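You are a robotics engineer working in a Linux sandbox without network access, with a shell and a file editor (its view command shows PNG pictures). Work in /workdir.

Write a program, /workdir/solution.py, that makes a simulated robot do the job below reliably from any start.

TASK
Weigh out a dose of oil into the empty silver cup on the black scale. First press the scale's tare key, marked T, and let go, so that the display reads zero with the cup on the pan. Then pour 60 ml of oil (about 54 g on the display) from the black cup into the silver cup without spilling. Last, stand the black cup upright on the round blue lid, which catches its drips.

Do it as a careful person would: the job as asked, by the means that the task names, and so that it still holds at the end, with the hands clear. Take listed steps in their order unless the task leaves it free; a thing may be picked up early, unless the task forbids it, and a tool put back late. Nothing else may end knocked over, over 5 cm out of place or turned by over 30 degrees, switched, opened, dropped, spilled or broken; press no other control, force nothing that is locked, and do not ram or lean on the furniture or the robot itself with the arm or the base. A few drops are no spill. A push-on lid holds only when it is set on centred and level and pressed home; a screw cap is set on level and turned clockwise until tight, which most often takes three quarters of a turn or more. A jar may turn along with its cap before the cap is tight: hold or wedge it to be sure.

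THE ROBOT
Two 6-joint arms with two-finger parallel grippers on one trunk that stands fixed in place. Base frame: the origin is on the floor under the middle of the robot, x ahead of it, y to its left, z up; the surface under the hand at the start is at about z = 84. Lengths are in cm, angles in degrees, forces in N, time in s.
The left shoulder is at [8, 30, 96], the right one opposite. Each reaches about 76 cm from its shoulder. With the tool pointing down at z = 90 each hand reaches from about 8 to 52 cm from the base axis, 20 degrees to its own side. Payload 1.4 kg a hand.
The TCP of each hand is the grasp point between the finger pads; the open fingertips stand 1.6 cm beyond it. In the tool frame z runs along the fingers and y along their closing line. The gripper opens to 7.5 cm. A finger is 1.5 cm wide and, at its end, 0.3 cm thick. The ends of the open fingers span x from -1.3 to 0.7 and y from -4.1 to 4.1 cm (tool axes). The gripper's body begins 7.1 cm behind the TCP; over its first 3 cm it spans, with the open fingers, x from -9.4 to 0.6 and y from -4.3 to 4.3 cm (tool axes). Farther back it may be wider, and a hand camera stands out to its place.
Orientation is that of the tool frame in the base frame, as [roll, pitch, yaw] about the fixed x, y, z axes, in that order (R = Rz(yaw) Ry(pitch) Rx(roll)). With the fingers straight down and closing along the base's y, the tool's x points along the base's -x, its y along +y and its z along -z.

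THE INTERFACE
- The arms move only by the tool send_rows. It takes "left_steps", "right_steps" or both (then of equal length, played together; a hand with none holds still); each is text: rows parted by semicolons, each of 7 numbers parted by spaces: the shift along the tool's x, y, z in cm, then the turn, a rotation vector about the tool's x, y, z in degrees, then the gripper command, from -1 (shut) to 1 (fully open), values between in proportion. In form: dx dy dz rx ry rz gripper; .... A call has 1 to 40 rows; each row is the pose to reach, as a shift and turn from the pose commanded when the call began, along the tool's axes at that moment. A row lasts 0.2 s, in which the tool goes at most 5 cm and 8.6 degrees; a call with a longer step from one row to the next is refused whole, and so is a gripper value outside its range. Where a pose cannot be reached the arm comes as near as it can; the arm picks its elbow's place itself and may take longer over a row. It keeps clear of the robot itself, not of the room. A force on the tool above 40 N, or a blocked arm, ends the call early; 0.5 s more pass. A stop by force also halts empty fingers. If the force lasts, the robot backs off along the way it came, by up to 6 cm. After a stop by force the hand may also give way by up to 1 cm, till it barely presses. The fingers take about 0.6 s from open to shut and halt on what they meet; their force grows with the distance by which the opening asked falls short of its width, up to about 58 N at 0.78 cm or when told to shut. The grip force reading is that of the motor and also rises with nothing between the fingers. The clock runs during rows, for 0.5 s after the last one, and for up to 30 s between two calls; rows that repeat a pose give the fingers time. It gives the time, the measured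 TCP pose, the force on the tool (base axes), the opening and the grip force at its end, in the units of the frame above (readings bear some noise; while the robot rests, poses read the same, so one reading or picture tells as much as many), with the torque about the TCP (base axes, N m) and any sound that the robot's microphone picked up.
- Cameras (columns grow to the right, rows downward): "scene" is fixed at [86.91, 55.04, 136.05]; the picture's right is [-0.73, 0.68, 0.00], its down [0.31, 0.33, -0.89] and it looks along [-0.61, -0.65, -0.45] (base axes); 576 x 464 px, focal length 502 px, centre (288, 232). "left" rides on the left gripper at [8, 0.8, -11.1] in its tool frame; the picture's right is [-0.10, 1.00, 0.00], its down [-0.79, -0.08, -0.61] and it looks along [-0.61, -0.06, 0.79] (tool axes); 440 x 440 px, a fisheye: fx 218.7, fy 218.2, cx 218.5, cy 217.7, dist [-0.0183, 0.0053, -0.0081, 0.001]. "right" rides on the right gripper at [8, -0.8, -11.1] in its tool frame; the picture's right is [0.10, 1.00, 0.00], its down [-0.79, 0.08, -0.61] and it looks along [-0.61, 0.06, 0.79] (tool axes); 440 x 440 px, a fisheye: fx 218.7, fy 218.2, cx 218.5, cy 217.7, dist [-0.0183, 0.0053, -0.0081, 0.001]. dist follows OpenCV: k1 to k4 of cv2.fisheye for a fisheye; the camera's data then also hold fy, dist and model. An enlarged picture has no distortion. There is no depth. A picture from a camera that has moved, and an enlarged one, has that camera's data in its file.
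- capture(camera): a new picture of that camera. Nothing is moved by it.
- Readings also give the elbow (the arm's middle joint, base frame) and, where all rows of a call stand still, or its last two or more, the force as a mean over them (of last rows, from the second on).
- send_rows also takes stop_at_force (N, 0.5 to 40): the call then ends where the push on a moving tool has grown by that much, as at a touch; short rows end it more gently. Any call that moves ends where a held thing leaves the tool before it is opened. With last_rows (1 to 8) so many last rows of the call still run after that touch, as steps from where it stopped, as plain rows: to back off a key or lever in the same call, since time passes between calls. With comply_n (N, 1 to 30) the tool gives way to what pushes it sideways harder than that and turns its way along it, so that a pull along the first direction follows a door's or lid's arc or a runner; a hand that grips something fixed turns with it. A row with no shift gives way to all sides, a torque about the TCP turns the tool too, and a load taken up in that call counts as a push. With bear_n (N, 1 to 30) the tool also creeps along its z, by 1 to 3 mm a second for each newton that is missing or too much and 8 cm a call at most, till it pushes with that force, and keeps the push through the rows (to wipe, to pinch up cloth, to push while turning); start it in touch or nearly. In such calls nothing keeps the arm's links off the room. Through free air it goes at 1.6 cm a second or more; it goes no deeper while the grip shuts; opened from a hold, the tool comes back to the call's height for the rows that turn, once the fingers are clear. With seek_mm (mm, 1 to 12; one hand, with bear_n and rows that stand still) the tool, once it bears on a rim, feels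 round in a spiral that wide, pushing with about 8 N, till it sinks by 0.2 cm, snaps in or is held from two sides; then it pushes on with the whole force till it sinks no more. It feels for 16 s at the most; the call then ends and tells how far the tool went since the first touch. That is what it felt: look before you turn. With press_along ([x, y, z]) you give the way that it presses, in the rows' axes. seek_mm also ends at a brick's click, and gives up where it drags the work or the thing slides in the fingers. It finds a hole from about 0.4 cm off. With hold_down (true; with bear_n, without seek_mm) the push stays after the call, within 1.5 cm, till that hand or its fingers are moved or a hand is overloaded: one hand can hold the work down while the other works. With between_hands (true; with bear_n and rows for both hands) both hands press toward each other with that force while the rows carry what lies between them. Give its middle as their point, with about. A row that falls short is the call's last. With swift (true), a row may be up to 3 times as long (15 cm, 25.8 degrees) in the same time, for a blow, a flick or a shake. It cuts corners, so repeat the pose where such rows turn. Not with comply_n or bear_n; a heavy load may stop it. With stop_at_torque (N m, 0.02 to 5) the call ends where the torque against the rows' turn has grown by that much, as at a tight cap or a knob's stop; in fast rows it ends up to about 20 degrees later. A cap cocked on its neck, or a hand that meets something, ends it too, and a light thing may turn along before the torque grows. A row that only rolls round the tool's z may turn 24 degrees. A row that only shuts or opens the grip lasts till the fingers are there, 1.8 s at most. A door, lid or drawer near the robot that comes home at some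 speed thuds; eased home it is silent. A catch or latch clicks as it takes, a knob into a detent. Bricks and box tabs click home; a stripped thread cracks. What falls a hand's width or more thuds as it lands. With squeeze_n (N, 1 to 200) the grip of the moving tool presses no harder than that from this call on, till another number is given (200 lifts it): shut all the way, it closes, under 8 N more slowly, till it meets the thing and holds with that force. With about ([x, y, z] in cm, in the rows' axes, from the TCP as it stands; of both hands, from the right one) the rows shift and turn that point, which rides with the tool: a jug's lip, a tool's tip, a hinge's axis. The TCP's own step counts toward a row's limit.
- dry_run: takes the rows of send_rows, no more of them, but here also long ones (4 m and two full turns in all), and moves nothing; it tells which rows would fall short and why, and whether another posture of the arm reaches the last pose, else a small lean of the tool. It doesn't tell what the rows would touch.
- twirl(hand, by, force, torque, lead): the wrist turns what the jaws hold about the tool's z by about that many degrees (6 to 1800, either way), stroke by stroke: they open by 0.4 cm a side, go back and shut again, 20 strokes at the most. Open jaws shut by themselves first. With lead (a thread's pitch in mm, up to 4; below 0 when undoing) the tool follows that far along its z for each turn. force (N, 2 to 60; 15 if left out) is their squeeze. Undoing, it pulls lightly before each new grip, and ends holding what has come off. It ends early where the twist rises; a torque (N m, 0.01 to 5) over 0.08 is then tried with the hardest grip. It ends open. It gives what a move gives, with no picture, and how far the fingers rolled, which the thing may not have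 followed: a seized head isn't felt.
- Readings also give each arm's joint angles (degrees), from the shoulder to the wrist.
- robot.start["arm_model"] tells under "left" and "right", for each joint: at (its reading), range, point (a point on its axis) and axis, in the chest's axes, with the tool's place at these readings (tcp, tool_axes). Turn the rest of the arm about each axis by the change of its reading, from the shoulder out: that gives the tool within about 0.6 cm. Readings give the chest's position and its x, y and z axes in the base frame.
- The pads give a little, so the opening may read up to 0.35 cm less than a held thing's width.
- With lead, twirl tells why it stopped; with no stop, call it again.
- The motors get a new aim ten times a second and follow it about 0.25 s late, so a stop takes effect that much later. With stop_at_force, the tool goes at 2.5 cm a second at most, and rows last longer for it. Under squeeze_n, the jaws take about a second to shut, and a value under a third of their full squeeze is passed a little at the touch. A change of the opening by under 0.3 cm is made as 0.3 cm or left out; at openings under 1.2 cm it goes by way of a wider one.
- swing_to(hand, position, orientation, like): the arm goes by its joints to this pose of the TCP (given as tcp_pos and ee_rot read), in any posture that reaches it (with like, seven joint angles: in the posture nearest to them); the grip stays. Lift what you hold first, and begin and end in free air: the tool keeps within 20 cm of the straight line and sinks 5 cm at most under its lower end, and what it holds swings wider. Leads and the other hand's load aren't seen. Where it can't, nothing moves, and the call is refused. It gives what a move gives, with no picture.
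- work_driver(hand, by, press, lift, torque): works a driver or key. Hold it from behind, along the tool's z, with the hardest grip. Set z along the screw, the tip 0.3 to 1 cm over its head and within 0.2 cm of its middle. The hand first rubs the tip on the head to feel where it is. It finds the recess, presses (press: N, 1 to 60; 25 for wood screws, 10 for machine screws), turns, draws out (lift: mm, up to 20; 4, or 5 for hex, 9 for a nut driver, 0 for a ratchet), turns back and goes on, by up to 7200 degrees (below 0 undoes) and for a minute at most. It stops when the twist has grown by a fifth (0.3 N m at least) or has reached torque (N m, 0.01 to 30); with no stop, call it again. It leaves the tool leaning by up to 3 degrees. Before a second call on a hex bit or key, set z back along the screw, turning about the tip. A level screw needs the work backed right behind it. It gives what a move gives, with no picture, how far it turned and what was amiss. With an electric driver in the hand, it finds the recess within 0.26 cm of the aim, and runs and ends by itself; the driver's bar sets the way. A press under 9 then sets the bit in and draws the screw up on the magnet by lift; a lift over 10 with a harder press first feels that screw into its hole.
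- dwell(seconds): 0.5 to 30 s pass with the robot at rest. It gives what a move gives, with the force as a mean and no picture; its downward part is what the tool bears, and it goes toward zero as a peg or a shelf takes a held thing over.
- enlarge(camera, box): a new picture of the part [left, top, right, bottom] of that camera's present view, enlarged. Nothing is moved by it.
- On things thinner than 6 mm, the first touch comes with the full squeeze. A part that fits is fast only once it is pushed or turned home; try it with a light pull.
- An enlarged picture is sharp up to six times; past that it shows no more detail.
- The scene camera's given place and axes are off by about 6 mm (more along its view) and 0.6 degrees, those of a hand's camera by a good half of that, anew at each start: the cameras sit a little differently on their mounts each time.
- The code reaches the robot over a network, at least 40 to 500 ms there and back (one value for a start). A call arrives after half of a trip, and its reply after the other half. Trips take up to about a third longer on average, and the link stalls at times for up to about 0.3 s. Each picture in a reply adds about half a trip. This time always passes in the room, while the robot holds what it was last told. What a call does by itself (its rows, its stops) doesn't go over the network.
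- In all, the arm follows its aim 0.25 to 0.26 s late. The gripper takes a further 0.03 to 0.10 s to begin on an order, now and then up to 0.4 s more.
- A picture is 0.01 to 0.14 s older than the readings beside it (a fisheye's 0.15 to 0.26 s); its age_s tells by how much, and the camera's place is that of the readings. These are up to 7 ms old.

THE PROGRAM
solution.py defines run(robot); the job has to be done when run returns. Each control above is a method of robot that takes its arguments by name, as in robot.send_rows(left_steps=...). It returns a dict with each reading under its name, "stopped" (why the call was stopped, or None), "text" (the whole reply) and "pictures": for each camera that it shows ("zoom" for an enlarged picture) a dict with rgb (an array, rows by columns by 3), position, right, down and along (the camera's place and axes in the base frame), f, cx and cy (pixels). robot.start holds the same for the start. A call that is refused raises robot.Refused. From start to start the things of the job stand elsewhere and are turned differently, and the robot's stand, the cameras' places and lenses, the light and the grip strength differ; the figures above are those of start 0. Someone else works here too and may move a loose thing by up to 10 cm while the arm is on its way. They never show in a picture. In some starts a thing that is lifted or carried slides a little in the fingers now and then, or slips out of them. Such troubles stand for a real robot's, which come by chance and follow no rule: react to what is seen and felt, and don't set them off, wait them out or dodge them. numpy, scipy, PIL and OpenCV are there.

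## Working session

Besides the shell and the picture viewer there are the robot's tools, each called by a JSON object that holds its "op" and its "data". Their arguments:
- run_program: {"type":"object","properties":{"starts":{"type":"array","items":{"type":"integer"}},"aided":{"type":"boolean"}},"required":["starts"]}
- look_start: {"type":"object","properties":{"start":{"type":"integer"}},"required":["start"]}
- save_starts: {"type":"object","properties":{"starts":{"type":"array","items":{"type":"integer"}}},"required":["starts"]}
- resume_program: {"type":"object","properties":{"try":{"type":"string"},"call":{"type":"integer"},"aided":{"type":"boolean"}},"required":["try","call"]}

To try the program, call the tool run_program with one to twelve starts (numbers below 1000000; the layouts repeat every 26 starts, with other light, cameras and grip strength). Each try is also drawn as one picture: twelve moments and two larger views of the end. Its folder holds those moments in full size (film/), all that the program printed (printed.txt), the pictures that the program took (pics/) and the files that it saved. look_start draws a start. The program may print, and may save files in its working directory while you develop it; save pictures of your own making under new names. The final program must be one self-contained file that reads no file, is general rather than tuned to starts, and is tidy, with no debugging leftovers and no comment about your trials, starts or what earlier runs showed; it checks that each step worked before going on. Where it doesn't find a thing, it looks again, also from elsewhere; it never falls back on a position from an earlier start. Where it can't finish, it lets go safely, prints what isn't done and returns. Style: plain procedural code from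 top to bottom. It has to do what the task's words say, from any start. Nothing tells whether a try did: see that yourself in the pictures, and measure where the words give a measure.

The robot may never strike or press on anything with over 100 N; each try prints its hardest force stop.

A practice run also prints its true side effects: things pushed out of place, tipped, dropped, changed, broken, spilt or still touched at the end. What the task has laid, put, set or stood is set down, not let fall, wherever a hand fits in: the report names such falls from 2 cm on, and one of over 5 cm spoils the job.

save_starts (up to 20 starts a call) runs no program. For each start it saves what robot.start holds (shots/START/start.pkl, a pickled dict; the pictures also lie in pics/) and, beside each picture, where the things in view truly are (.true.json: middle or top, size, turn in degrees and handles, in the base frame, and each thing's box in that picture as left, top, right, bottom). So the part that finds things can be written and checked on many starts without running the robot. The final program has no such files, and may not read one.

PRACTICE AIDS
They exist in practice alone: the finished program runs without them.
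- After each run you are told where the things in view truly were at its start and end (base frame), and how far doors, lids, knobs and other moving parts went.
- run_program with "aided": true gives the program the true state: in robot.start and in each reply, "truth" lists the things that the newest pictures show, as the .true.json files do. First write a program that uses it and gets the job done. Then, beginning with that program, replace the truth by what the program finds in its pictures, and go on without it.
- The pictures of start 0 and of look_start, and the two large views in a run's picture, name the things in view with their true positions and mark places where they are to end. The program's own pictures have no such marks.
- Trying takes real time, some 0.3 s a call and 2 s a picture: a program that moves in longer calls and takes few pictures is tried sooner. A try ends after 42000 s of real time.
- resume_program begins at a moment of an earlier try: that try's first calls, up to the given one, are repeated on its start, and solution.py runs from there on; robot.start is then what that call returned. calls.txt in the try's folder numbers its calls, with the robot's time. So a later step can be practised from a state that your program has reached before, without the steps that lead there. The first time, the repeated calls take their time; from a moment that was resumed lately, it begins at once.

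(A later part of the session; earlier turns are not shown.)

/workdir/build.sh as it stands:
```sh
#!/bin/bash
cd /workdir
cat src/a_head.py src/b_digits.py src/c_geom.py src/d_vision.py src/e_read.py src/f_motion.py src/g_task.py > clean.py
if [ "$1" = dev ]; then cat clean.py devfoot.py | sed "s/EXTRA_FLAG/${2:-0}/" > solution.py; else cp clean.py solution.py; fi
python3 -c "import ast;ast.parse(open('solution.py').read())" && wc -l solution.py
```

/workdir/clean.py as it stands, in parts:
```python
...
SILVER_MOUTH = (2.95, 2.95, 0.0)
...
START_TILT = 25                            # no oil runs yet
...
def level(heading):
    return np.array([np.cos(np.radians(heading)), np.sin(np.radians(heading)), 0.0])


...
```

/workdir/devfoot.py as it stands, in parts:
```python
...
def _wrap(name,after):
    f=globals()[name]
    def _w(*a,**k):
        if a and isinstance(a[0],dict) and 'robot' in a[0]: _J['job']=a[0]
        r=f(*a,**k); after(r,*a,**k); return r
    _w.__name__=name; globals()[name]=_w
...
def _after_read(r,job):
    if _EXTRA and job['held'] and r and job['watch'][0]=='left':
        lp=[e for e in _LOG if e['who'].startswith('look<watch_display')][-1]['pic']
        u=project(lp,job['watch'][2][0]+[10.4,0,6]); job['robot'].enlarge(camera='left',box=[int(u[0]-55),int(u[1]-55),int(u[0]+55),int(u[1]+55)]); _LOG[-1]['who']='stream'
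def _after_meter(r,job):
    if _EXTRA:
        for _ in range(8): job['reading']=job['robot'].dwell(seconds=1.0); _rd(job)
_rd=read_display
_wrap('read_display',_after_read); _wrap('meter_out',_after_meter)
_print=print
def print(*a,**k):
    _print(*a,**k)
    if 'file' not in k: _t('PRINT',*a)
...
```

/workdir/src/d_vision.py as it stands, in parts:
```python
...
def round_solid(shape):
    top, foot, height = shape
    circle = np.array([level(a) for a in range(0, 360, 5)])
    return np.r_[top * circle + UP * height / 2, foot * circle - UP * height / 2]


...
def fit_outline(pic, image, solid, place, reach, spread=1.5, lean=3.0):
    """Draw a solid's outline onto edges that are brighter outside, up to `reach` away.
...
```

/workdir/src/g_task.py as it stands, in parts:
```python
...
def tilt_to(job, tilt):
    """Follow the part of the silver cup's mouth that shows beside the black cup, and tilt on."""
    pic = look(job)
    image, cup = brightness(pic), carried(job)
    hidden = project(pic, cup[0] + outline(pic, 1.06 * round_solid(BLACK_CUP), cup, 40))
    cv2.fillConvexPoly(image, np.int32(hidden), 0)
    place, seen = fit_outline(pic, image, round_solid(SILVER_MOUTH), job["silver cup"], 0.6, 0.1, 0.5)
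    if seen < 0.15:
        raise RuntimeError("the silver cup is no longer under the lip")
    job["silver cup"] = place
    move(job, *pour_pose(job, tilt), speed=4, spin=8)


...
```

View /workdir/v/a.png

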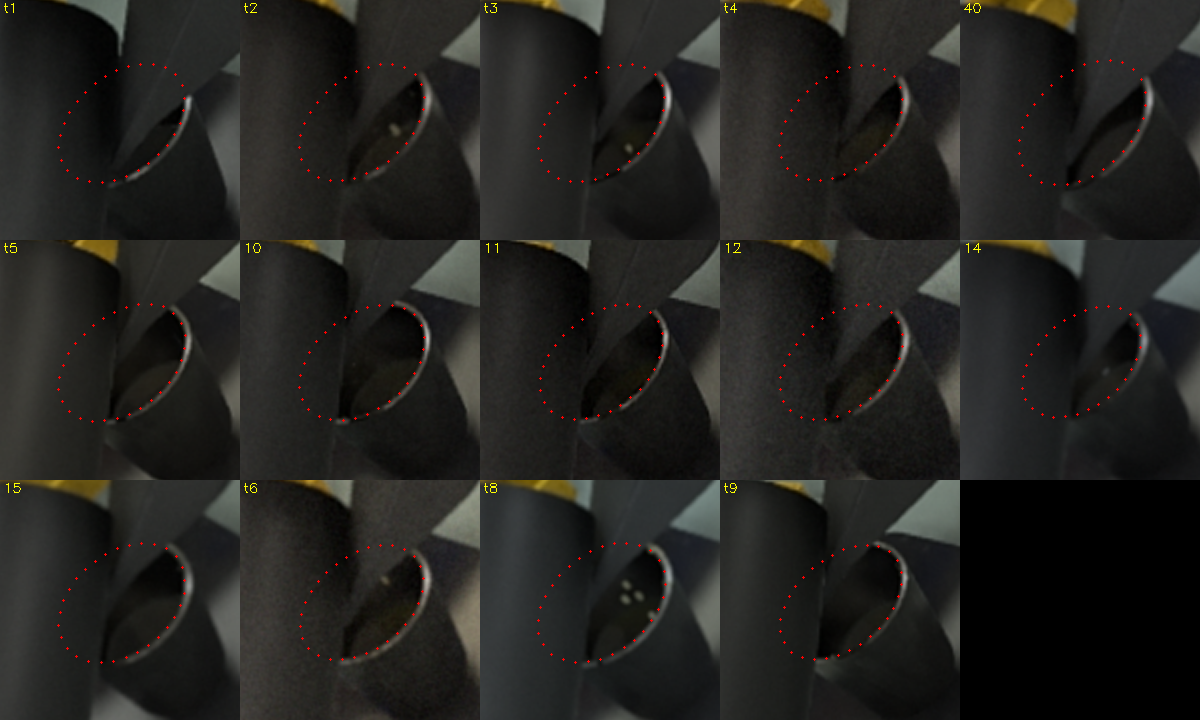

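```bash
cd /workdir; python3 - <<'E'
def sub(f,a,b):
    s=open(f).read(); assert s.count(a)==1,(f,a,s.count(a)); open(f,'w').write(s.replace(a,b))
f='src/g_task.py'
sub(f,'''    place, seen = fit_outline(pic, image, round_solid(SILVER_MOUTH), job["silver cup"], 0.6, 0.1, 0.5)
    if seen < 0.15:
''','''    mouth = round_solid(SILVER_MOUTH)
    place, seen = fit_outline(pic, image, mouth, job["silver cup"], 1.5, 0.15, 0.5)
    if seen < np.interp(tilt, [START_TILT, 65], [0.35, 0.08]):
''')
E
./build.sh dev 0
cat > t10.py <<'E'
import pickle,glob,numpy as np
for d in sorted(glob.glob('runs/01[123]*')):
    L=pickle.load(open(d+'/log.pkl','rb')); P={}
    for e in L:
        for t in e['truth'] or []:
            if t['name'] in('oil cup','grease tub lid','counting scale') or (t['name']=='drip cup' and e['held'] is None and 'stand_on' not in e['who'] and int(e['name'])<20): P.setdefault(t['name'],[]).append(t['centre'])
    print(d[5:],{k:round(float(np.ptp(np.array(v)[:,:2],axis=0).max()),1) for k,v in P.items()})
E
python3 t10.py; grep -h HOLD runs/013*/trace.txt; for d in runs/013*; do grep "find cup" $d/trace.txt | head -2 | tail -1; done
```

```text
869 solution.py
011_start21 {'drip cup': 0.0, 'oil cup': 0.0, 'grease tub lid': 0.0, 'counting scale': 0.0}
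011_start40 {'drip cup': 0.0, 'oil cup': 3.6, 'grease tub lid': 0.0, 'counting scale': 0.0}
012_start1 {'drip cup': 0.0, 'oil cup': 0.0, 'grease tub lid': 0.0, 'counting scale': 0.0}
012_start2 {'drip cup': 0.0, 'oil cup': 0.0, 'grease tub lid': 0.0, 'counting scale': 0.0}
012_start3 {'drip cup': 0.0, 'oil cup': 0.0, 'grease tub lid': 0.0, 'counting scale': 0.0}
012_start4 {'drip cup': 0.0, 'oil cup': 0.0, 'grease tub lid': 0.0, 'counting scale': 0.0}
012_start40 {'drip cup': 0.0, 'oil cup': 0.0, 'grease tub lid': 0.0, 'counting scale': 0.0}
012_start5 {'drip cup': 0.0, 'oil cup': 0.0, 'grease tub lid': 0.0, 'counting scale': 0.0}
013_start10 {'drip cup': 0.0, 'oil cup': 0.0, 'grease tub lid': 0.0, 'counting scale': 0.0}
013_start11 {'drip cup': 0.0, 'oil cup': 0.0, 'grease tub lid': 0.0, 'counting scale': 0.0}
013_start12 {'drip cup': 0.0, 'oil cup': 0.0, 'grease tub lid': 0.0, 'counting scale': 0.0}
013_start14 {'drip cup': 0.0, 'oil cup': 0.0, 'grease tub lid': 0.0, 'counting scale': 0.0}
013_start15 {'drip cup': 0.0, 'oil cup': 0.0, 'grease tub lid': 0.0, 'counting scale': 0.0}
013_start6 {'drip cup': 0.0, 'oil cup': 0.0, 'grease tub lid': 0.0, 'counting scale': 0.0}
013_start8 {'drip cup': 0.0, 'oil cup': 0.0, 'grease tub lid': 0.0, 'counting scale': 0.0}
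013_start9 {'drip cup': 0.0, 'oil cup': 0.0, 'grease tub lid': 0.0, 'counting scale': 0.0}
  40.3   HOLD -0.14 -0.01 2.30 | 0.0 0.4 -0.2
  40.3   HOLD -0.09 -0.27 2.38 | -0.0 0.2 0.0
 174.4   HOLD -0.00 -0.30 2.36 | -0.0 -1.7 -0.7
  55.5   HOLD -0.15 0.09 2.10 | 0.0 0.1 -0.4
  40.8   HOLD -0.10 0.07 2.09 | 0.0 0.0 -0.1
  49.1   HOLD -0.12 -0.03 2.10 | 0.0 0.0 -0.0
  49.1   HOLD -0.54 0.35 1.98 | -0.0 0.5 0.1
  42.1   HOLD -0.08 -0.12 2.10 | -0.0 0.0 0.4
  88.9   HOLD 0.04 0.02 2.27 | -0.0 0.1 0.5
 100.5   HOLD 0.08 0.01 2.28 | 0.0 -2.5 0.2
 191.7   HOLD 0.35 -0.07 2.18 | 0.1 -6.0 1.1
  41.0   HOLD -0.14 0.05 1.94 | -0.0 -0.1 -0.2
  44.0   HOLD -0.10 0.03 2.22 | 0.0 0.4 -0.3
  90.8   HOLD 0.22 0.03 2.44 | 0.0 -2.8 0.2
  48.2   HOLD -0.06 0.09 2.03 | 0.0 0.1 -0.0
 210.7   HOLD 0.08 -0.02 2.05 | 0.0 -3.0 0.1
  27.2   find cup r 4 seen 1.00 46.2 1.1 89.1 | d -0.3 0.1 1.0 | lean -0.2 -2.0 0.0
  37.3   find cup r 4 seen 1.00 51.5 0.3 88.3 | d -0.4 0.5 0.3 | lean 1.4 -0.4 0.0
  25.9   find cup r 4 seen 1.00 36.3 -2.1 88.1 | d -0.3 -0.2 0.0 | lean 2.0 0.3 -0.0
  34.1   find cup r 4 seen 1.00 42.8 1.5 87.4 | d 0.1 0.4 0.2 | lean -0.0 1.1 0.1
  27.1   find cup r 4 seen 1.00 32.2 10.5 89.2 | d -0.4 0.2 1.1 | lean 1.5 0.2 -0.1
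  28.5   find cup r 4 seen 1.00 42.4 5.4 88.2 | d 0.0 0.2 0.7 | lean 0.2 -1.4 0.0
  30.7   find cup r 4 seen 1.00 53.3 -0.5 89.8 | d -1.6 -0.1 0.6 | lean 2.8 -1.0 0.0
  31.1   find cup r 4 seen 1.00 51.9 -2.3 88.7 | d -1.0 1.2 0.7 | lean 1.6 0.4 0.2
```

```bash
cd /workdir; python3 - <<'E'
s=open('devfoot.py').read()
s=s.replace("if _EXTRA and job['held'] and r","if _EXTRA==1 and job['held'] and r").replace("    if _EXTRA:\n","    if _EXTRA==1:\n")
s=s.replace("_print=print\n","""if _EXTRA==2:
    _ONCE=set(); _rng=np.random.default_rng()
    def _once(k):
        if k in _ONCE: return False
        _ONCE.add(k); return True
    _approach=approach
    def approach(job,name,*a,**k):
        if _once(name):
            h={'black cup':_rng.uniform(90,260),'lid':_rng.uniform(120,330),'display':_rng.uniform(160,300),'silver cup':_rng.uniform(100,300)}[name]
            job[name]=(job[name][0]+9*level(h),job[name][1]); print('FAULT shift',name,round(h))
        return _approach(job,name,*a,**k)
    _hw=holds_well; _BAD=[False]
    def holds_well(job): return _hw(job) and not _BAD[0]
    def _after_steady(r,job):
        if r>25 and job['held'] and _once('bad'): _BAD[0]=True; print('FAULT bad hold at',r)
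    def _after_down(r,job,place): _BAD[0]=False
    _wrap('steady_grams',_after_steady); _wrap('set_down',_after_down)
_print=print
""")
open('devfoot.py','w').write(s)
E
./build.sh dev 2
```

```text
886 solution.py
```

{"op": "run_program", "data": {"starts": [16,17,18,23], "aided": true}}

```text
start 16: the program ran to its end; ended at 436 s after 350 calls; force stops 0; side effects: spilled 29 ml or g; drip cup is still touched; something was spilt; picture: runs/014_start16/film.png
truly, at the start (base frame, cm): kitchen scale tare button middle [44.4, -17.5, 85.9], slid to -0.0 (shut 0.0, open 0.2); drip cup middle [38.2, 2.7, 88.0], turned -136.0 degrees; oil cup middle [54.8, -12.0, 89.3], turned 0.0 degrees; grease tub lid middle [60.0, 9.0, 84.6], turned 0.0 degrees; drill chart middle [44.0, 20.0, 84.0], its own corners [[37.2, 9.1, 84.0], [51.9, 9.9, 84.0], [50.8, 30.9, 84.0], [36.1, 30.1, 84.0]], 100% lying open; route card pasted on hardboard middle [60.0, -36.0, 84.2], turned -86.0 degrees; counting scale middle [53.0, -12.0, 84.9], turned -90.0 degrees; inspection bench middle drawer middle [50.0, 30.0, 68.2], slid to 0.0 (shut 0.0, open 38.0); inspection bench right drawer middle [50.0, -17.0, 68.2], slid to 0.0 (shut 0.0, open 38.0); clutch tester lever middle [66.0, 18.6, 95.4], turned to -0.0 degrees (shut 0.0, open 70.0); route card pasted on hardboard middle [60.0, -52.0, 84.2], turned -86.0 degrees; test report middle [44.5, -63.0, 84.0], its own corners [[36.7, -73.2, 84.0], [51.5, -73.8, 84.0], [52.3, -52.8, 84.0], [37.5, -52.2, 84.0]], 100% lying open; rubber stamp middle [75.0, -36.0, 87.9], turned -90.0 degrees; flange nut middle [78.2, -18.0, 85.2], turned -79.0 degrees; ink pad middle [77.0, -50.0, 84.7], turned -90.0 degrees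; flange nut middle [78.2, -12.0, 85.2], turned -87.0 degrees
truly, at the end (base frame, cm): kitchen scale tare button middle [44.4, -17.5, 85.9], slid to -0.0 (shut 0.0, open 0.2); drip cup middle [11.1, -16.0, 149.0], turned -134.0 degrees; oil cup middle [54.8, -12.0, 89.3], turned 0.0 degrees; grease tub lid middle [60.0, 9.0, 84.6], turned 0.0 degrees; drill chart middle [44.0, 20.0, 84.0], its own corners [[37.2, 9.1, 84.0], [51.9, 9.9, 84.0], [50.8, 30.9, 84.0], [36.1, 30.1, 84.0]], 100% lying open; clutch tester lever middle [66.0, 18.6, 95.4], turned to -0.0 degrees (shut 0.0, open 70.0); counting scale middle [53.0, -12.0, 84.9], turned -90.0 degrees; inspection bench middle drawer middle [50.0, 30.0, 68.2], slid to 0.0 (shut 0.0, open 38.0)
truly, parts that move: kitchen scale tare button slides from 0 (shut) to 2 (open) mm: -0 at the start, -0 to 0.5 on the way, -0 at the end; inspection bench middle drawer slides from 0 (shut) to 380 (open) mm: 0 at the start, 0 to 0 on the way, 0 at the end; inspection bench right drawer slides from 0 (shut) to 380 (open) mm: 0 at the start, 0 to 0 on the way, 0 at the end; clutch tester lever turns from 0 (shut) to 70 (open) degrees: -0 at the start, -0 to -0 on the way, -0 at the end
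FAULT shift display 249
FAULT shift black cup 113
FAULT shift silver cup 242
pour: the silver cup is no longer under the lip
pour: the silver cup does not stay in one place
pour: the silver cup is no longer under the lip
pour: the right arm was stopped: stopped in row 20 (right hand): the arm was blocked (hand on something outside); the commanded pose is now the measured one
pour: the black cup has slid too far in the fingers
pour: the black cup does not come to rest
put_cup_back: the black cup does not come to rest
put_cup_back: the black cup does not come to rest
put_cup_back: the black cup does not come to rest
put_cup_back: the black cup does not come to rest
put_cup_back: the black cup does not come to rest
put_cup_back: the black cup does not come to rest
Not done: pouring 54 g of oil, standing the black cup on the lid

start 17: the program ran to its end; ended at 511 s after 346 calls; force stops 0; side effects: none; picture: runs/014_start17/film.png
truly, at the start (base frame, cm): kitchen scale tare button middle [44.4, -17.5, 85.9], slid to -0.0 (shut 0.0, open 0.2); drip cup middle [39.5, 4.9, 88.0], turned -11.0 degrees; oil cup middle [54.8, -12.0, 89.3], turned 0.0 degrees; grease tub lid middle [60.0, 9.0, 84.6], turned 0.0 degrees; drill chart middle [44.0, 20.0, 84.0], its own corners [[37.2, 9.1, 84.0], [51.9, 9.9, 84.0], [50.8, 30.9, 84.0], [36.1, 30.1, 84.0]], 100% lying open; route card pasted on hardboard middle [60.0, -36.0, 84.2], turned -86.0 degrees; counting scale middle [53.0, -12.0, 84.9], turned -90.0 degrees; inspection bench middle drawer middle [50.0, 30.0, 68.2], slid to 0.0 (shut 0.0, open 38.0); inspection bench right drawer middle [50.0, -17.0, 68.2], slid to 0.0 (shut 0.0, open 38.0); clutch tester lever middle [66.0, 18.6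, 95.4], turned to -0.0 degrees (shut 0.0, open 70.0); route card pasted on hardboard middle [60.0, -52.0, 84.2], turned -86.0 degrees; test report middle [44.5, -63.0, 84.0], its own corners [[36.7, -73.2, 84.0], [51.5, -73.8, 84.0], [52.3, -52.8, 84.0], [37.5, -52.2, 84.0]], 100% lying open; rubber stamp middle [75.0, -36.0, 87.9], turned -90.0 degrees; flange nut middle [78.2, -18.0, 85.2], turned -79.0 degrees; ink pad middle [77.0, -50.0, 84.7], turned -90.0 degrees; flange nut middle [78.2, -12.0, 85.2], turned -87.0 degrees
truly, at the end (base frame, cm): kitchen scale tare button middle [44.4, -17.5, 85.9], slid to -0.0 (shut 0.0, open 0.2); drip cup middle [60.5, 9.9, 89.2], turned 11.0 degrees; oil cup middle [54.8, -12.0, 89.3], turned 0.0 degrees; grease tub lid middle [60.0, 9.0, 84.6], turned 0.0 degrees; drill chart middle [44.0, 20.0, 84.0], its own corners [[37.2, 9.1, 84.0], [51.9, 9.9, 84.0], [50.8, 30.9, 84.0], [36.1, 30.1, 84.0]], 100% lying open; counting scale middle [53.0, -12.0, 84.9], turned -90.0 degrees; clutch tester lever middle [66.0, 18.6, 95.4], turned to -0.0 degrees (shut 0.0, open 70.0); inspection bench middle drawer middle [50.0, 30.0, 68.2], slid to 0.0 (shut 0.0, open 38.0); route card pasted on hardboard middle [60.0, -36.0, 84.2], turned -86.0 degrees; inspection bench right drawer middle [50.0, -17.0, 68.2], slid to 0.0 (shut 0.0, open 38.0)
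truly, parts that move: kitchen scale tare button slides from 0 (shut) to 2 (open) mm: -0 at the start, -0 to 0.5 on the way, -0 at the end; inspection bench middle drawer slides from 0 (shut) to 380 (open) mm: 0 at the start, 0 to 0 on the way, 0 at the end; inspection bench right drawer slides from 0 (shut) to 380 (open) mm: 0 at the start, 0 to 0 on the way, 0 at the end; clutch tester lever turns from 0 (shut) to 70 (open) degrees: -0 at the start, -0 to -0 on the way, -0 at the end
FAULT shift display 190
FAULT shift black cup 189
FAULT shift silver cup 121
FAULT bad hold at 34
pour: the black cup has slid too far in the fingers
pour: the black cup slipped out of the fingers
pour: the black cup has slid too far in the fingers
pour: the black cup has slid too far in the fingers
The display reads 54 g.
FAULT shift lid 235
Done.

start 18: the program ran to its end; ended at 315 s after 281 calls; force stops 0; side effects: none; picture: runs/014_start18/film.png
truly, at the start (base frame, cm): kitchen scale tare button middle [44.4, -17.5, 85.9], slid to -0.0 (shut 0.0, open 0.2); drip cup middle [37.1, 1.8, 88.0], turned 99.0 degrees; oil cup middle [54.8, -12.0, 89.3], turned 0.0 degrees; grease tub lid middle [60.0, 9.0, 84.6], turned 0.0 degrees; drill chart middle [44.0, 20.0, 84.0], its own corners [[37.2, 9.1, 84.0], [51.9, 9.9, 84.0], [50.8, 30.9, 84.0], [36.1, 30.1, 84.0]], 100% lying open; route card pasted on hardboard middle [60.0, -36.0, 84.2], turned -86.0 degrees; counting scale middle [53.0, -12.0, 84.9], turned -90.0 degrees; inspection bench middle drawer middle [50.0, 30.0, 68.2], slid to 0.0 (shut 0.0, open 38.0); inspection bench right drawer middle [50.0, -17.0, 68.2], slid to 0.0 (shut 0.0, open 38.0); clutch tester lever middle [66.0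, 18.6, 95.4], turned to -0.0 degrees (shut 0.0, open 70.0); route card pasted on hardboard middle [60.0, -52.0, 84.2], turned -86.0 degrees; test report middle [44.5, -63.0, 84.0], its own corners [[36.7, -73.2, 84.0], [51.5, -73.8, 84.0], [52.3, -52.8, 84.0], [37.5, -52.2, 84.0]], 100% lying open; rubber stamp middle [75.0, -36.0, 87.9], turned -90.0 degrees; flange nut middle [78.2, -18.0, 85.2], turned -79.0 degrees; ink pad middle [77.0, -50.0, 84.7], turned -90.0 degrees; flange nut middle [78.2, -12.0, 85.2], turned -87.0 degrees
truly, at the end (base frame, cm): kitchen scale tare button middle [44.4, -17.5, 85.9], slid to -0.0 (shut 0.0, open 0.2); drip cup middle [60.6, 9.1, 89.2], turned 87.0 degrees; oil cup middle [54.8, -12.0, 89.3], turned 0.0 degrees; grease tub lid middle [60.0, 9.0, 84.6], turned 0.0 degrees; drill chart middle [44.0, 20.0, 84.0], its own corners [[37.2, 9.1, 84.0], [51.9, 9.9, 84.0], [50.8, 30.9, 84.0], [36.1, 30.1, 84.0]], 100% lying open; counting scale middle [53.0, -12.0, 84.9], turned -90.0 degrees; clutch tester lever middle [66.0, 18.6, 95.4], turned to -0.0 degrees (shut 0.0, open 70.0); inspection bench middle drawer middle [50.0, 30.0, 68.2], slid to 0.0 (shut 0.0, open 38.0); route card pasted on hardboard middle [60.0, -36.0, 84.2], turned -86.0 degrees; inspection bench right drawer middle [50.0, -17.0, 68.2], slid to 0.0 (shut 0.0, open 38.0)
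truly, parts that move: kitchen scale tare button slides from 0 (shut) to 2 (open) mm: -0 at the start, -0 to 0.9 on the way, -0 at the end; inspection bench middle drawer slides from 0 (shut) to 380 (open) mm: 0 at the start, 0 to 0 on the way, 0 at the end; inspection bench right drawer slides from 0 (shut) to 380 (open) mm: 0 at the start, 0 to 0 on the way, 0 at the end; clutch tester lever turns from 0 (shut) to 70 (open) degrees: -0 at the start, -0 to -0 on the way, -0 at the end
FAULT shift display 261
FAULT shift black cup 179
FAULT shift silver cup 210
FAULT bad hold at 35
pour: the black cup has slid too far in the fingers
The display reads 54 g.
FAULT shift lid 313
Done.

start 23: the program ran to its end; ended at 355 s after 302 calls; force stops 0; side effects: none; picture: runs/014_start23/film.png
truly, at the start (base frame, cm): kitchen scale tare button middle [49.4, -12.5, 85.9], slid to -0.0 (shut 0.0, open 0.2); drip cup middle [44.8, 7.2, 88.0], turned 155.0 degrees; oil cup middle [59.8, -7.0, 89.3], turned 0.0 degrees; grease tub lid middle [65.0, 14.0, 84.6], turned 0.0 degrees; drill chart middle [49.0, 25.0, 84.0], its own corners [[42.2, 14.1, 84.0], [56.9, 14.9, 84.0], [55.8, 35.9, 84.0], [41.1, 35.1, 84.0]], 100% lying open; route card pasted on hardboard middle [65.0, -31.0, 84.2], turned -86.0 degrees; inspection bench middle drawer middle [55.0, 35.0, 68.2], slid to 0.0 (shut 0.0, open 38.0); counting scale middle [58.0, -7.0, 84.9], turned -90.0 degrees; test report middle [49.5, -58.0, 84.0], its own corners [[41.7, -68.2, 84.0], [56.5, -68.8, 84.0], [57.3, -47.8, 84.0], [42.5, -47.2, 84.0]], 100% lying open; route card pasted on hardboard middle [65.0, -47.0, 84.2], turned -86.0 degrees; inspection bench right drawer middle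 [55.0, -12.0, 68.2], slid to 0.0 (shut 0.0, open 38.0); clutch tester lever middle [71.0, 23.6, 95.4], turned to -0.0 degrees (shut 0.0, open 70.0); rubber stamp middle [80.0, -31.0, 87.9], turned -90.0 degrees
truly, at the end (base frame, cm): kitchen scale tare button middle [49.5, -13.6, 85.9], slid to -0.0 (shut 0.0, open 0.2); drip cup middle [64.7, 13.3, 89.2], turned 141.0 degrees; oil cup middle [59.5, -7.5, 89.3], turned 4.0 degrees; grease tub lid middle [65.0, 14.0, 84.6], turned 0.0 degrees; drill chart middle [49.0, 25.0, 84.0], its own corners [[42.2, 14.1, 84.0], [56.9, 14.9, 84.0], [55.8, 35.9, 84.0], [41.1, 35.1, 84.0]], 100% lying open; counting scale middle [57.7, -7.5, 84.9], turned -86.0 degrees; clutch tester lever middle [71.0, 23.6, 95.4], turned to -0.0 degrees (shut 0.0, open 70.0); inspection bench middle drawer middle [55.0, 35.0, 68.2], slid to 0.0 (shut 0.0, open 38.0)
truly, parts that move: kitchen scale tare button slides from 0 (shut) to 2 (open) mm: -0 at the start, -0 to 0.7 on the way, -0 at the end; inspection bench middle drawer slides from 0 (shut) to 380 (open) mm: 0 at the start, 0 to 0 on the way, 0 at the end; inspection bench right drawer slides from 0 (shut) to 380 (open) mm: 0 at the start, 0 to 0 on the way, 0 at the end; clutch tester lever turns from 0 (shut) to 70 (open) degrees: -0 at the start, -0 to -0 on the way, -0 at the end
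FAULT shift display 250
FAULT shift black cup 230
FAULT shift silver cup 264
FAULT bad hold at 34
pour: the black cup has slid too far in the fingers
The display reads 54 g.
FAULT shift lid 214
Done.
```

```bash
cd /workdir; grep -n "FAULT shift silver" runs/014_start16/trace.txt; awk '/FAULT shift silver/{f=1} f' runs/014_start16/trace.txt | grep -v "  pic \|GRAMS 0\|follow 0.7" | cut -c1-165 | head -75
```

```text
72:  65.4 PRINT FAULT shift silver cup 242
  65.4 PRINT FAULT shift silver cup 242
  71.3 move r 46.4 -10.8 103.5 | err -0.18 0.40 1.46 | 1.9 -0.7 1.1 | sag -0.5 -0.0 -1.3 | F -4 -3 -4 | w 6.13 settle<approach<approach
  72.7 move r 46.4 -10.8 103.5 | err 0.13 0.01 0.52 | 0.4 -0.5 -0.2 | sag -0.4 -0.0 -0.8 | F -3 -2 -2 | w 6.13 settle<approach<approach
  73.8 move r 46.4 -10.8 103.5 | err -0.01 -0.09 -0.15 | -0.1 0.0 -0.2 | sag -0.4 -0.1 -1.0 | F -0 -0 -0 | w 6.13 settle<approach<approach
  73.8   find mouth r 4 seen 0.56 49.1 -22.4 94.5 | d -2.4 -3.0 2.8 | lean 0.5 -3.6 0.0
  75.9 move r 45.0 -15.5 103.8 | err 0.07 0.05 -0.60 | -0.6 0.7 -0.4 | sag -0.3 -0.1 -1.6 | F 1 3 -2 | w 6.13 settle<approach<approach
  76.9 move r 45.0 -15.5 103.8 | err 0.02 -0.04 0.02 | 0.2 0.0 -0.2 | sag -0.3 -0.1 -1.5 | F 2 2 -1 | w 6.13 settle<approach<approach
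  76.9   find mouth r 4 seen 0.82 47.6 -24.2 97.0 | d -1.5 -1.8 2.5 | lean 3.2 2.3 -0.0
  79.3 move r 42.4 -15.6 108.7 | err 0.21 0.03 -0.53 | -0.3 0.4 0.3 | sag -0.1 -0.1 -2.1 | F 1 -0 -4 | w 6.13 settle<approach<approach
  80.3 move r 42.4 -15.6 108.7 | err -0.11 -0.05 0.10 | -0.3 0.1 0.1 | sag -0.2 -0.1 -2.0 | F 1 -1 -4 | w 6.13 settle<approach<approach
  80.3   find mouth r 4 seen 0.77 49.9 -26.6 99.7 | d 2.3 -2.4 2.6 | lean 0.3 5.6 0.1
  82.5 move r 45.8 -19.7 108.9 | err -0.32 0.09 0.47 | 0.6 -0.2 -0.3 | sag -0.5 -0.1 -1.5 | F -1 1 -0 | w 6.13 settle<approach<approach
  83.5 move r 45.8 -19.7 108.9 | err 0.07 -0.03 0.54 | 0.4 -1.0 0.1 | sag -0.5 -0.1 -1.0 | F -1 -1 -2 | w 6.13 settle<approach<approach
  84.5 move r 45.8 -19.7 108.9 | err 0.07 0.02 0.11 | 0.2 -0.4 0.0 | sag -0.4 -0.1 -0.8 | F -0 0 0 | w 6.13 settle<approach<approach
  84.5   find mouth r 4 seen 0.78 50.3 -27.7 100.6 | d 0.4 -1.1 0.9 | lean -0.3 7.2 0.0
  89.8 move l 40.8 16.6 104.4 | err -0.11 0.13 -0.05 | 0.2 0.1 0.2 | sag -0.1 0.1 -0.4 | F -2 0 -1 | w 6.13 pour
  89.8   find display 45.5 -15.5 84.8 | -0.5 -2.0 -0.9
  97.0 move r 49.7 -24.7 110.9 | err -0.11 0.03 -0.29 | -0.2 0.4 0.1 | sag -0.5 -0.1 -1.2 | F -3 0 -6 | w 6.13 settle<pour
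  98.0 move r 49.7 -24.7 110.9 | err -0.02 -0.03 0.08 | 0.1 0.1 -0.2 | sag -0.5 -0.1 -1.1 | F -1 0 -3 | w 6.13 settle<pour
  98.0   track seen 0.16 50.6 -27.7 100.9
 101.3 move r 47.5 -20.8 111.2 | err 0.35 -0.00 -0.51 | 0.1 1.0 0.4 | sag -0.2 -0.1 -1.7 | F 3 1 1 | w 6.13 pour
 106.3 move l 34.0 30.0 106.0 | err 0.00 -0.33 -0.02 | -0.2 0.0 -0.8 | sag -0.1 -0.2 -0.4 | F -0 0 0 | w 6.13 park<pour
 106.3 PRINT pour: the silver cup is no longer under the lip
 108.7 move r 48.0 -18.0 112.3 | err -0.11 -0.03 0.46 | 0.4 -1.1 0.4 | sag -0.3 -0.1 -1.2 | F -2 -4 -5 | w 6.13 settle<approach<approach
 109.8 move r 48.0 -18.0 112.3 | err 0.05 0.10 -0.01 | -0.1 -0.1 -0.2 | sag -0.2 -0.0 -1.2 | F -3 -4 -5 | w 6.13 settle<approach<approach
 109.8   find mouth r 4 seen 0.50 52.0 -24.9 100.4 | d 1.8 2.8 -0.1 | lean -0.9 -0.4 0.0
 109.8   find mouth r 13 seen 0.53 55.9 -28.6 97.5 | d 5.6 -1.0 -3.1 | lean 3.3 1.8 -0.0
 112.7 move r 53.6 -18.9 109.2 | err -0.47 -0.13 -0.22 | -0.6 0.3 -0.5 | sag -0.7 -0.1 -1.4 | F -4 -2 -3 | w 6.13 settle<approach<approach
 113.8 move r 53.6 -18.9 109.2 | err 0.18 0.15 0.22 | 0.3 -0.2 0.1 | sag -0.5 0.0 -1.2 | F -2 -0 -4 | w 6.13 settle<approach<approach
 114.8 move r 53.6 -18.9 109.2 | err 0.13 0.07 -0.06 | 0.1 0.2 0.1 | sag -0.4 0.1 -1.3 | F -2 -0 -3 | w 6.13 settle<approach<approach
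 114.8   find mouth r 4 seen 0.51 58.9 -29.4 95.8 | d 3.0 -0.8 -1.7 | lean 2.9 1.9 -0.0
 117.2 move r 57.0 -21.7 105.0 | err -0.12 -0.14 0.57 | 0.1 -0.4 -0.0 | sag -0.5 -0.1 -0.7 | F -0 1 0 | w 6.13 settle<approach<approach
 118.2 move r 57.0 -21.7 105.0 | err 0.03 -0.04 -0.10 | -0.0 -0.1 0.0 | sag -0.5 -0.1 -0.8 | F -1 1 0 | w 6.13 settle<approach<approach
 118.2   find mouth r 4 seen 0.54 60.5 -30.9 93.7 | d 1.6 -1.5 -2.1 | lean 2.4 2.1 -0.0
 119.9 move r 58.2 -21.2 105.4 | err -0.01 -0.04 -0.60 | -0.1 0.2 0.1 | sag -0.5 -0.1 -1.4 | F -8 -4 -5 | w 6.13 settle<approach<approach
 120.9 move r 58.2 -21.2 105.4 | err 0.04 -0.01 0.19 | -0.0 0.0 0.1 | sag -0.5 -0.1 -1.2 | F -5 -2 -4 | w 6.13 settle<approach<approach
 120.9   find mouth r 4 seen 0.50 59.3 -28.2 95.8 | d -1.2 2.7 2.1 | lean -0.9 -3.1 -0.0
 120.9   find mouth r 13 seen 0.50 59.3 -28.2 95.7 | d -1.2 2.7 2.1 | lean -0.8 -3.2 -0.0
 126.9 move r 36.9 -14.1 104.1 | err 0.34 -0.13 0.05 | -0.6 0.3 -0.9 | sag -0.1 -0.3 -1.2 | F 2 1 -0 | w 6.13 survey<locate<approach
 126.9   find mouth r 9 seen 0.51 57.3 -18.4 93.1 | d 3.8 -6.3 0.8 | lean -0.1 -0.2 -0.0
 132.3 move r 55.0 -8.7 104.8 | err -0.23 0.33 -0.01 | 0.9 -0.2 1.3 | sag -0.4 0.1 -1.2 | F -5 -5 -4 | w 6.13 settle<approach<approach
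 133.5 move r 55.0 -8.7 104.8 | err -0.02 0.08 0.01 | 0.4 0.1 -0.1 | sag -0.4 0.1 -1.2 | F -6 -8 -5 | w 6.13 settle<approach<approach
 133.5   find mouth r 4 seen 0.58 58.9 -23.2 93.4 | d 1.6 -4.8 0.3 | lean 2.3 0.7 -0.0
 133.5 PRINT pour: the silver cup does not stay in one place
 135.7 move r 55.9 -13.7 105.1 | err 0.17 -0.01 -0.87 | -1.5 0.7 -0.7 | sag -0.2 0.1 -2.1 | F 5 4 0 | w 6.13 settle<approach<approach
 136.9 move r 55.9 -13.7 105.1 | err 0.11 -0.03 0.14 | 0.1 0.0 0.1 | sag -0.1 0.1 -1.9 | F 4 4 0 | w 6.13 settle<approach<approach
 136.9   find mouth r 4 seen 0.56 59.7 -27.2 93.4 | d 0.8 -4.0 0.1 | lean 2.0 2.1 -0.0
 139.4 move r 57.2 -19.6 102.7 | err -0.19 -0.09 -0.24 | 0.3 0.4 -0.2 | sag -0.3 0.0 -2.2 | F 7 6 0 | w 6.13 settle<approach<approach
 140.4 move r 57.2 -19.6 102.7 | err -0.19 -0.06 -0.25 | -0.0 0.6 0.1 | sag -0.5 -0.1 -2.4 | F -0 -0 -3 | w 6.13 settle<approach<approach
 141.4 move r 57.2 -19.6 102.7 | err 0.04 0.02 0.04 | 0.2 -0.2 0.2 | sag -0.4 -0.0 -2.4 | F -0 -0 -2 | w 6.13 settle<approach<approach
 141.4   find mouth r 4 seen 0.77 61.2 -30.5 95.2 | d 1.5 -3.3 1.7 | lean 4.4 -2.4 0.0
 142.9 move r 57.3 -19.6 104.0 | err 0.05 0.03 -0.42 | -0.0 0.0 0.0 | sag -0.4 -0.0 -2.8 | F 0 0 -4 | w 6.13 rise<approach<approach
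 144.6 move r 58.1 -21.0 106.9 | err 0.04 -0.02 0.71 | 0.2 -0.9 -0.2 | sag -0.4 -0.0 -2.1 | F -2 -0 -4 | w 6.13 settle<approach<approach
 145.8 move r 58.1 -21.0 106.9 | err -0.02 -0.01 0.59 | 0.3 -0.5 0.0 | sag -0.4 -0.0 -1.5 | F -1 -0 -1 | w 6.13 settle<approach<approach
 146.8 move r 58.1 -21.0 106.9 | err 0.00 0.02 0.41 | 0.1 -0.4 0.2 | sag -0.4 -0.0 -1.1 | F -1 1 -1 | w 6.13 settle<approach<approach
 146.8   find mouth r 4 seen 0.51 60.9 -30.9 94.8 | d -0.2 -0.4 -0.3 | lean 3.0 2.5 -0.0
 148.8 move r 58.5 -23.3 104.1 | err -0.03 0.05 -0.91 | -0.4 1.0 -0.2 | sag -0.4 0.0 -2.0 | F 2 2 -1 | w 6.13 settle<approach<approach
 150.0 move r 58.5 -23.3 104.1 | err 0.01 0.01 -0.73 | -0.2 1.0 0.0 | sag -0.4 0.0 -2.7 | F 1 1 -3 | w 6.13 settle<approach<approach
 151.3 move r 58.5 -23.3 104.1 | err 0.05 0.02 0.05 | -0.0 0.0 0.1 | sag -0.4 0.1 -2.7 | F 2 -0 -4 | w 6.13 settle<approach<approach
 151.3   find mouth r 4 seen 0.71 61.6 -32.8 96.4 | d 0.6 -1.9 1.6 | lean 6.4 -2.0 -0.0
 153.2 move r 58.5 -23.3 108.1 | err 0.14 0.00 0.32 | 0.2 -0.6 0.2 | sag -0.2 0.1 -2.3 | F -1 -0 -5 | w 6.13 settle<approach<approach
 154.3 move r 58.5 -23.3 108.1 | err -0.04 0.05 0.31 | 0.2 -0.1 0.1 | sag -0.3 0.1 -2.0 | F 4 1 -2 | w 6.13 settle<approach<approach
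 155.3 move r 58.5 -23.3 108.1 | err 0.05 -0.05 0.25 | 0.1 -0.2 0.1 | sag -0.2 0.1 -1.8 | F 4 2 0 | w 6.13 settle<approach<approach
 155.3   find mouth r 4 seen 0.55 62.1 -33.6 99.1 | d 0.5 -0.8 2.6 | lean 3.6 -2.4 0.0
 157.0 move r 59.6 -26.0 108.3 | err -0.22 -0.13 0.13 | -0.1 -0.2 -0.4 | sag -0.4 -0.1 -1.7 | F 2 2 -0 | w 6.13 settle<approach<approach
 158.0 move r 59.6 -26.0 108.3 | err -0.17 -0.10 0.08 | 0.1 -0.1 -0.2 | sag -0.6 -0.2 -1.6 | F -4 -1 -4 | w 6.13 settle<approach<approach
 158.0   find mouth r 4 seen 0.53 62.2 -35.3 99.3 | d 0.1 -1.7 0.2 | lean 5.2 -1.4 0.0
 163.4 move l 40.8 16.6 104.4 | err -0.01 0.28 0.00 | 0.4 -0.1 1.0 | sag -0.1 0.2 -0.4 | F -4 0 -3 | w 6.13 pour
 163.4   find display 45.6 -15.6 84.8 | -0.6 -2.2 -0.8
 170.5 move r 60.8 -33.0 109.7 | err 0.01 0.20 0.09 | -0.2 -0.2 -0.1 | sag -0.6 0.0 -1.4 | F -5 0 -5 | w 6.13 settle<pour
 170.5   track seen 0.12 62.4 -35.4 99.5
 173.7 move r 59.5 -28.7 110.1 | err 0.42 -0.11 -1.01 | 0.6 1.3 0.0 | sag -0.2 -0.1 -2.4 | F 6 0 0 | w 6.13 pour
 178.7 move l 34.0 30.0 106.0 | err -0.04 -0.29 -0.06 | -0.5 0.0 -1.2 | sag -0.2 -0.1 -0.4 | F -2 -0 -1 | w 6.13 park<pour
 178.7 PRINT pour: the silver cup is no longer under the lip
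 180.8 move r 61.3 -25.4 111.0 | err -0.03 -0.11 1.12 | -0.2 -1.6 0.6 | sag -0.2 -0.2 -1.3 | F -6 -4 -6 | w 6.13 settle<approach<approach
```

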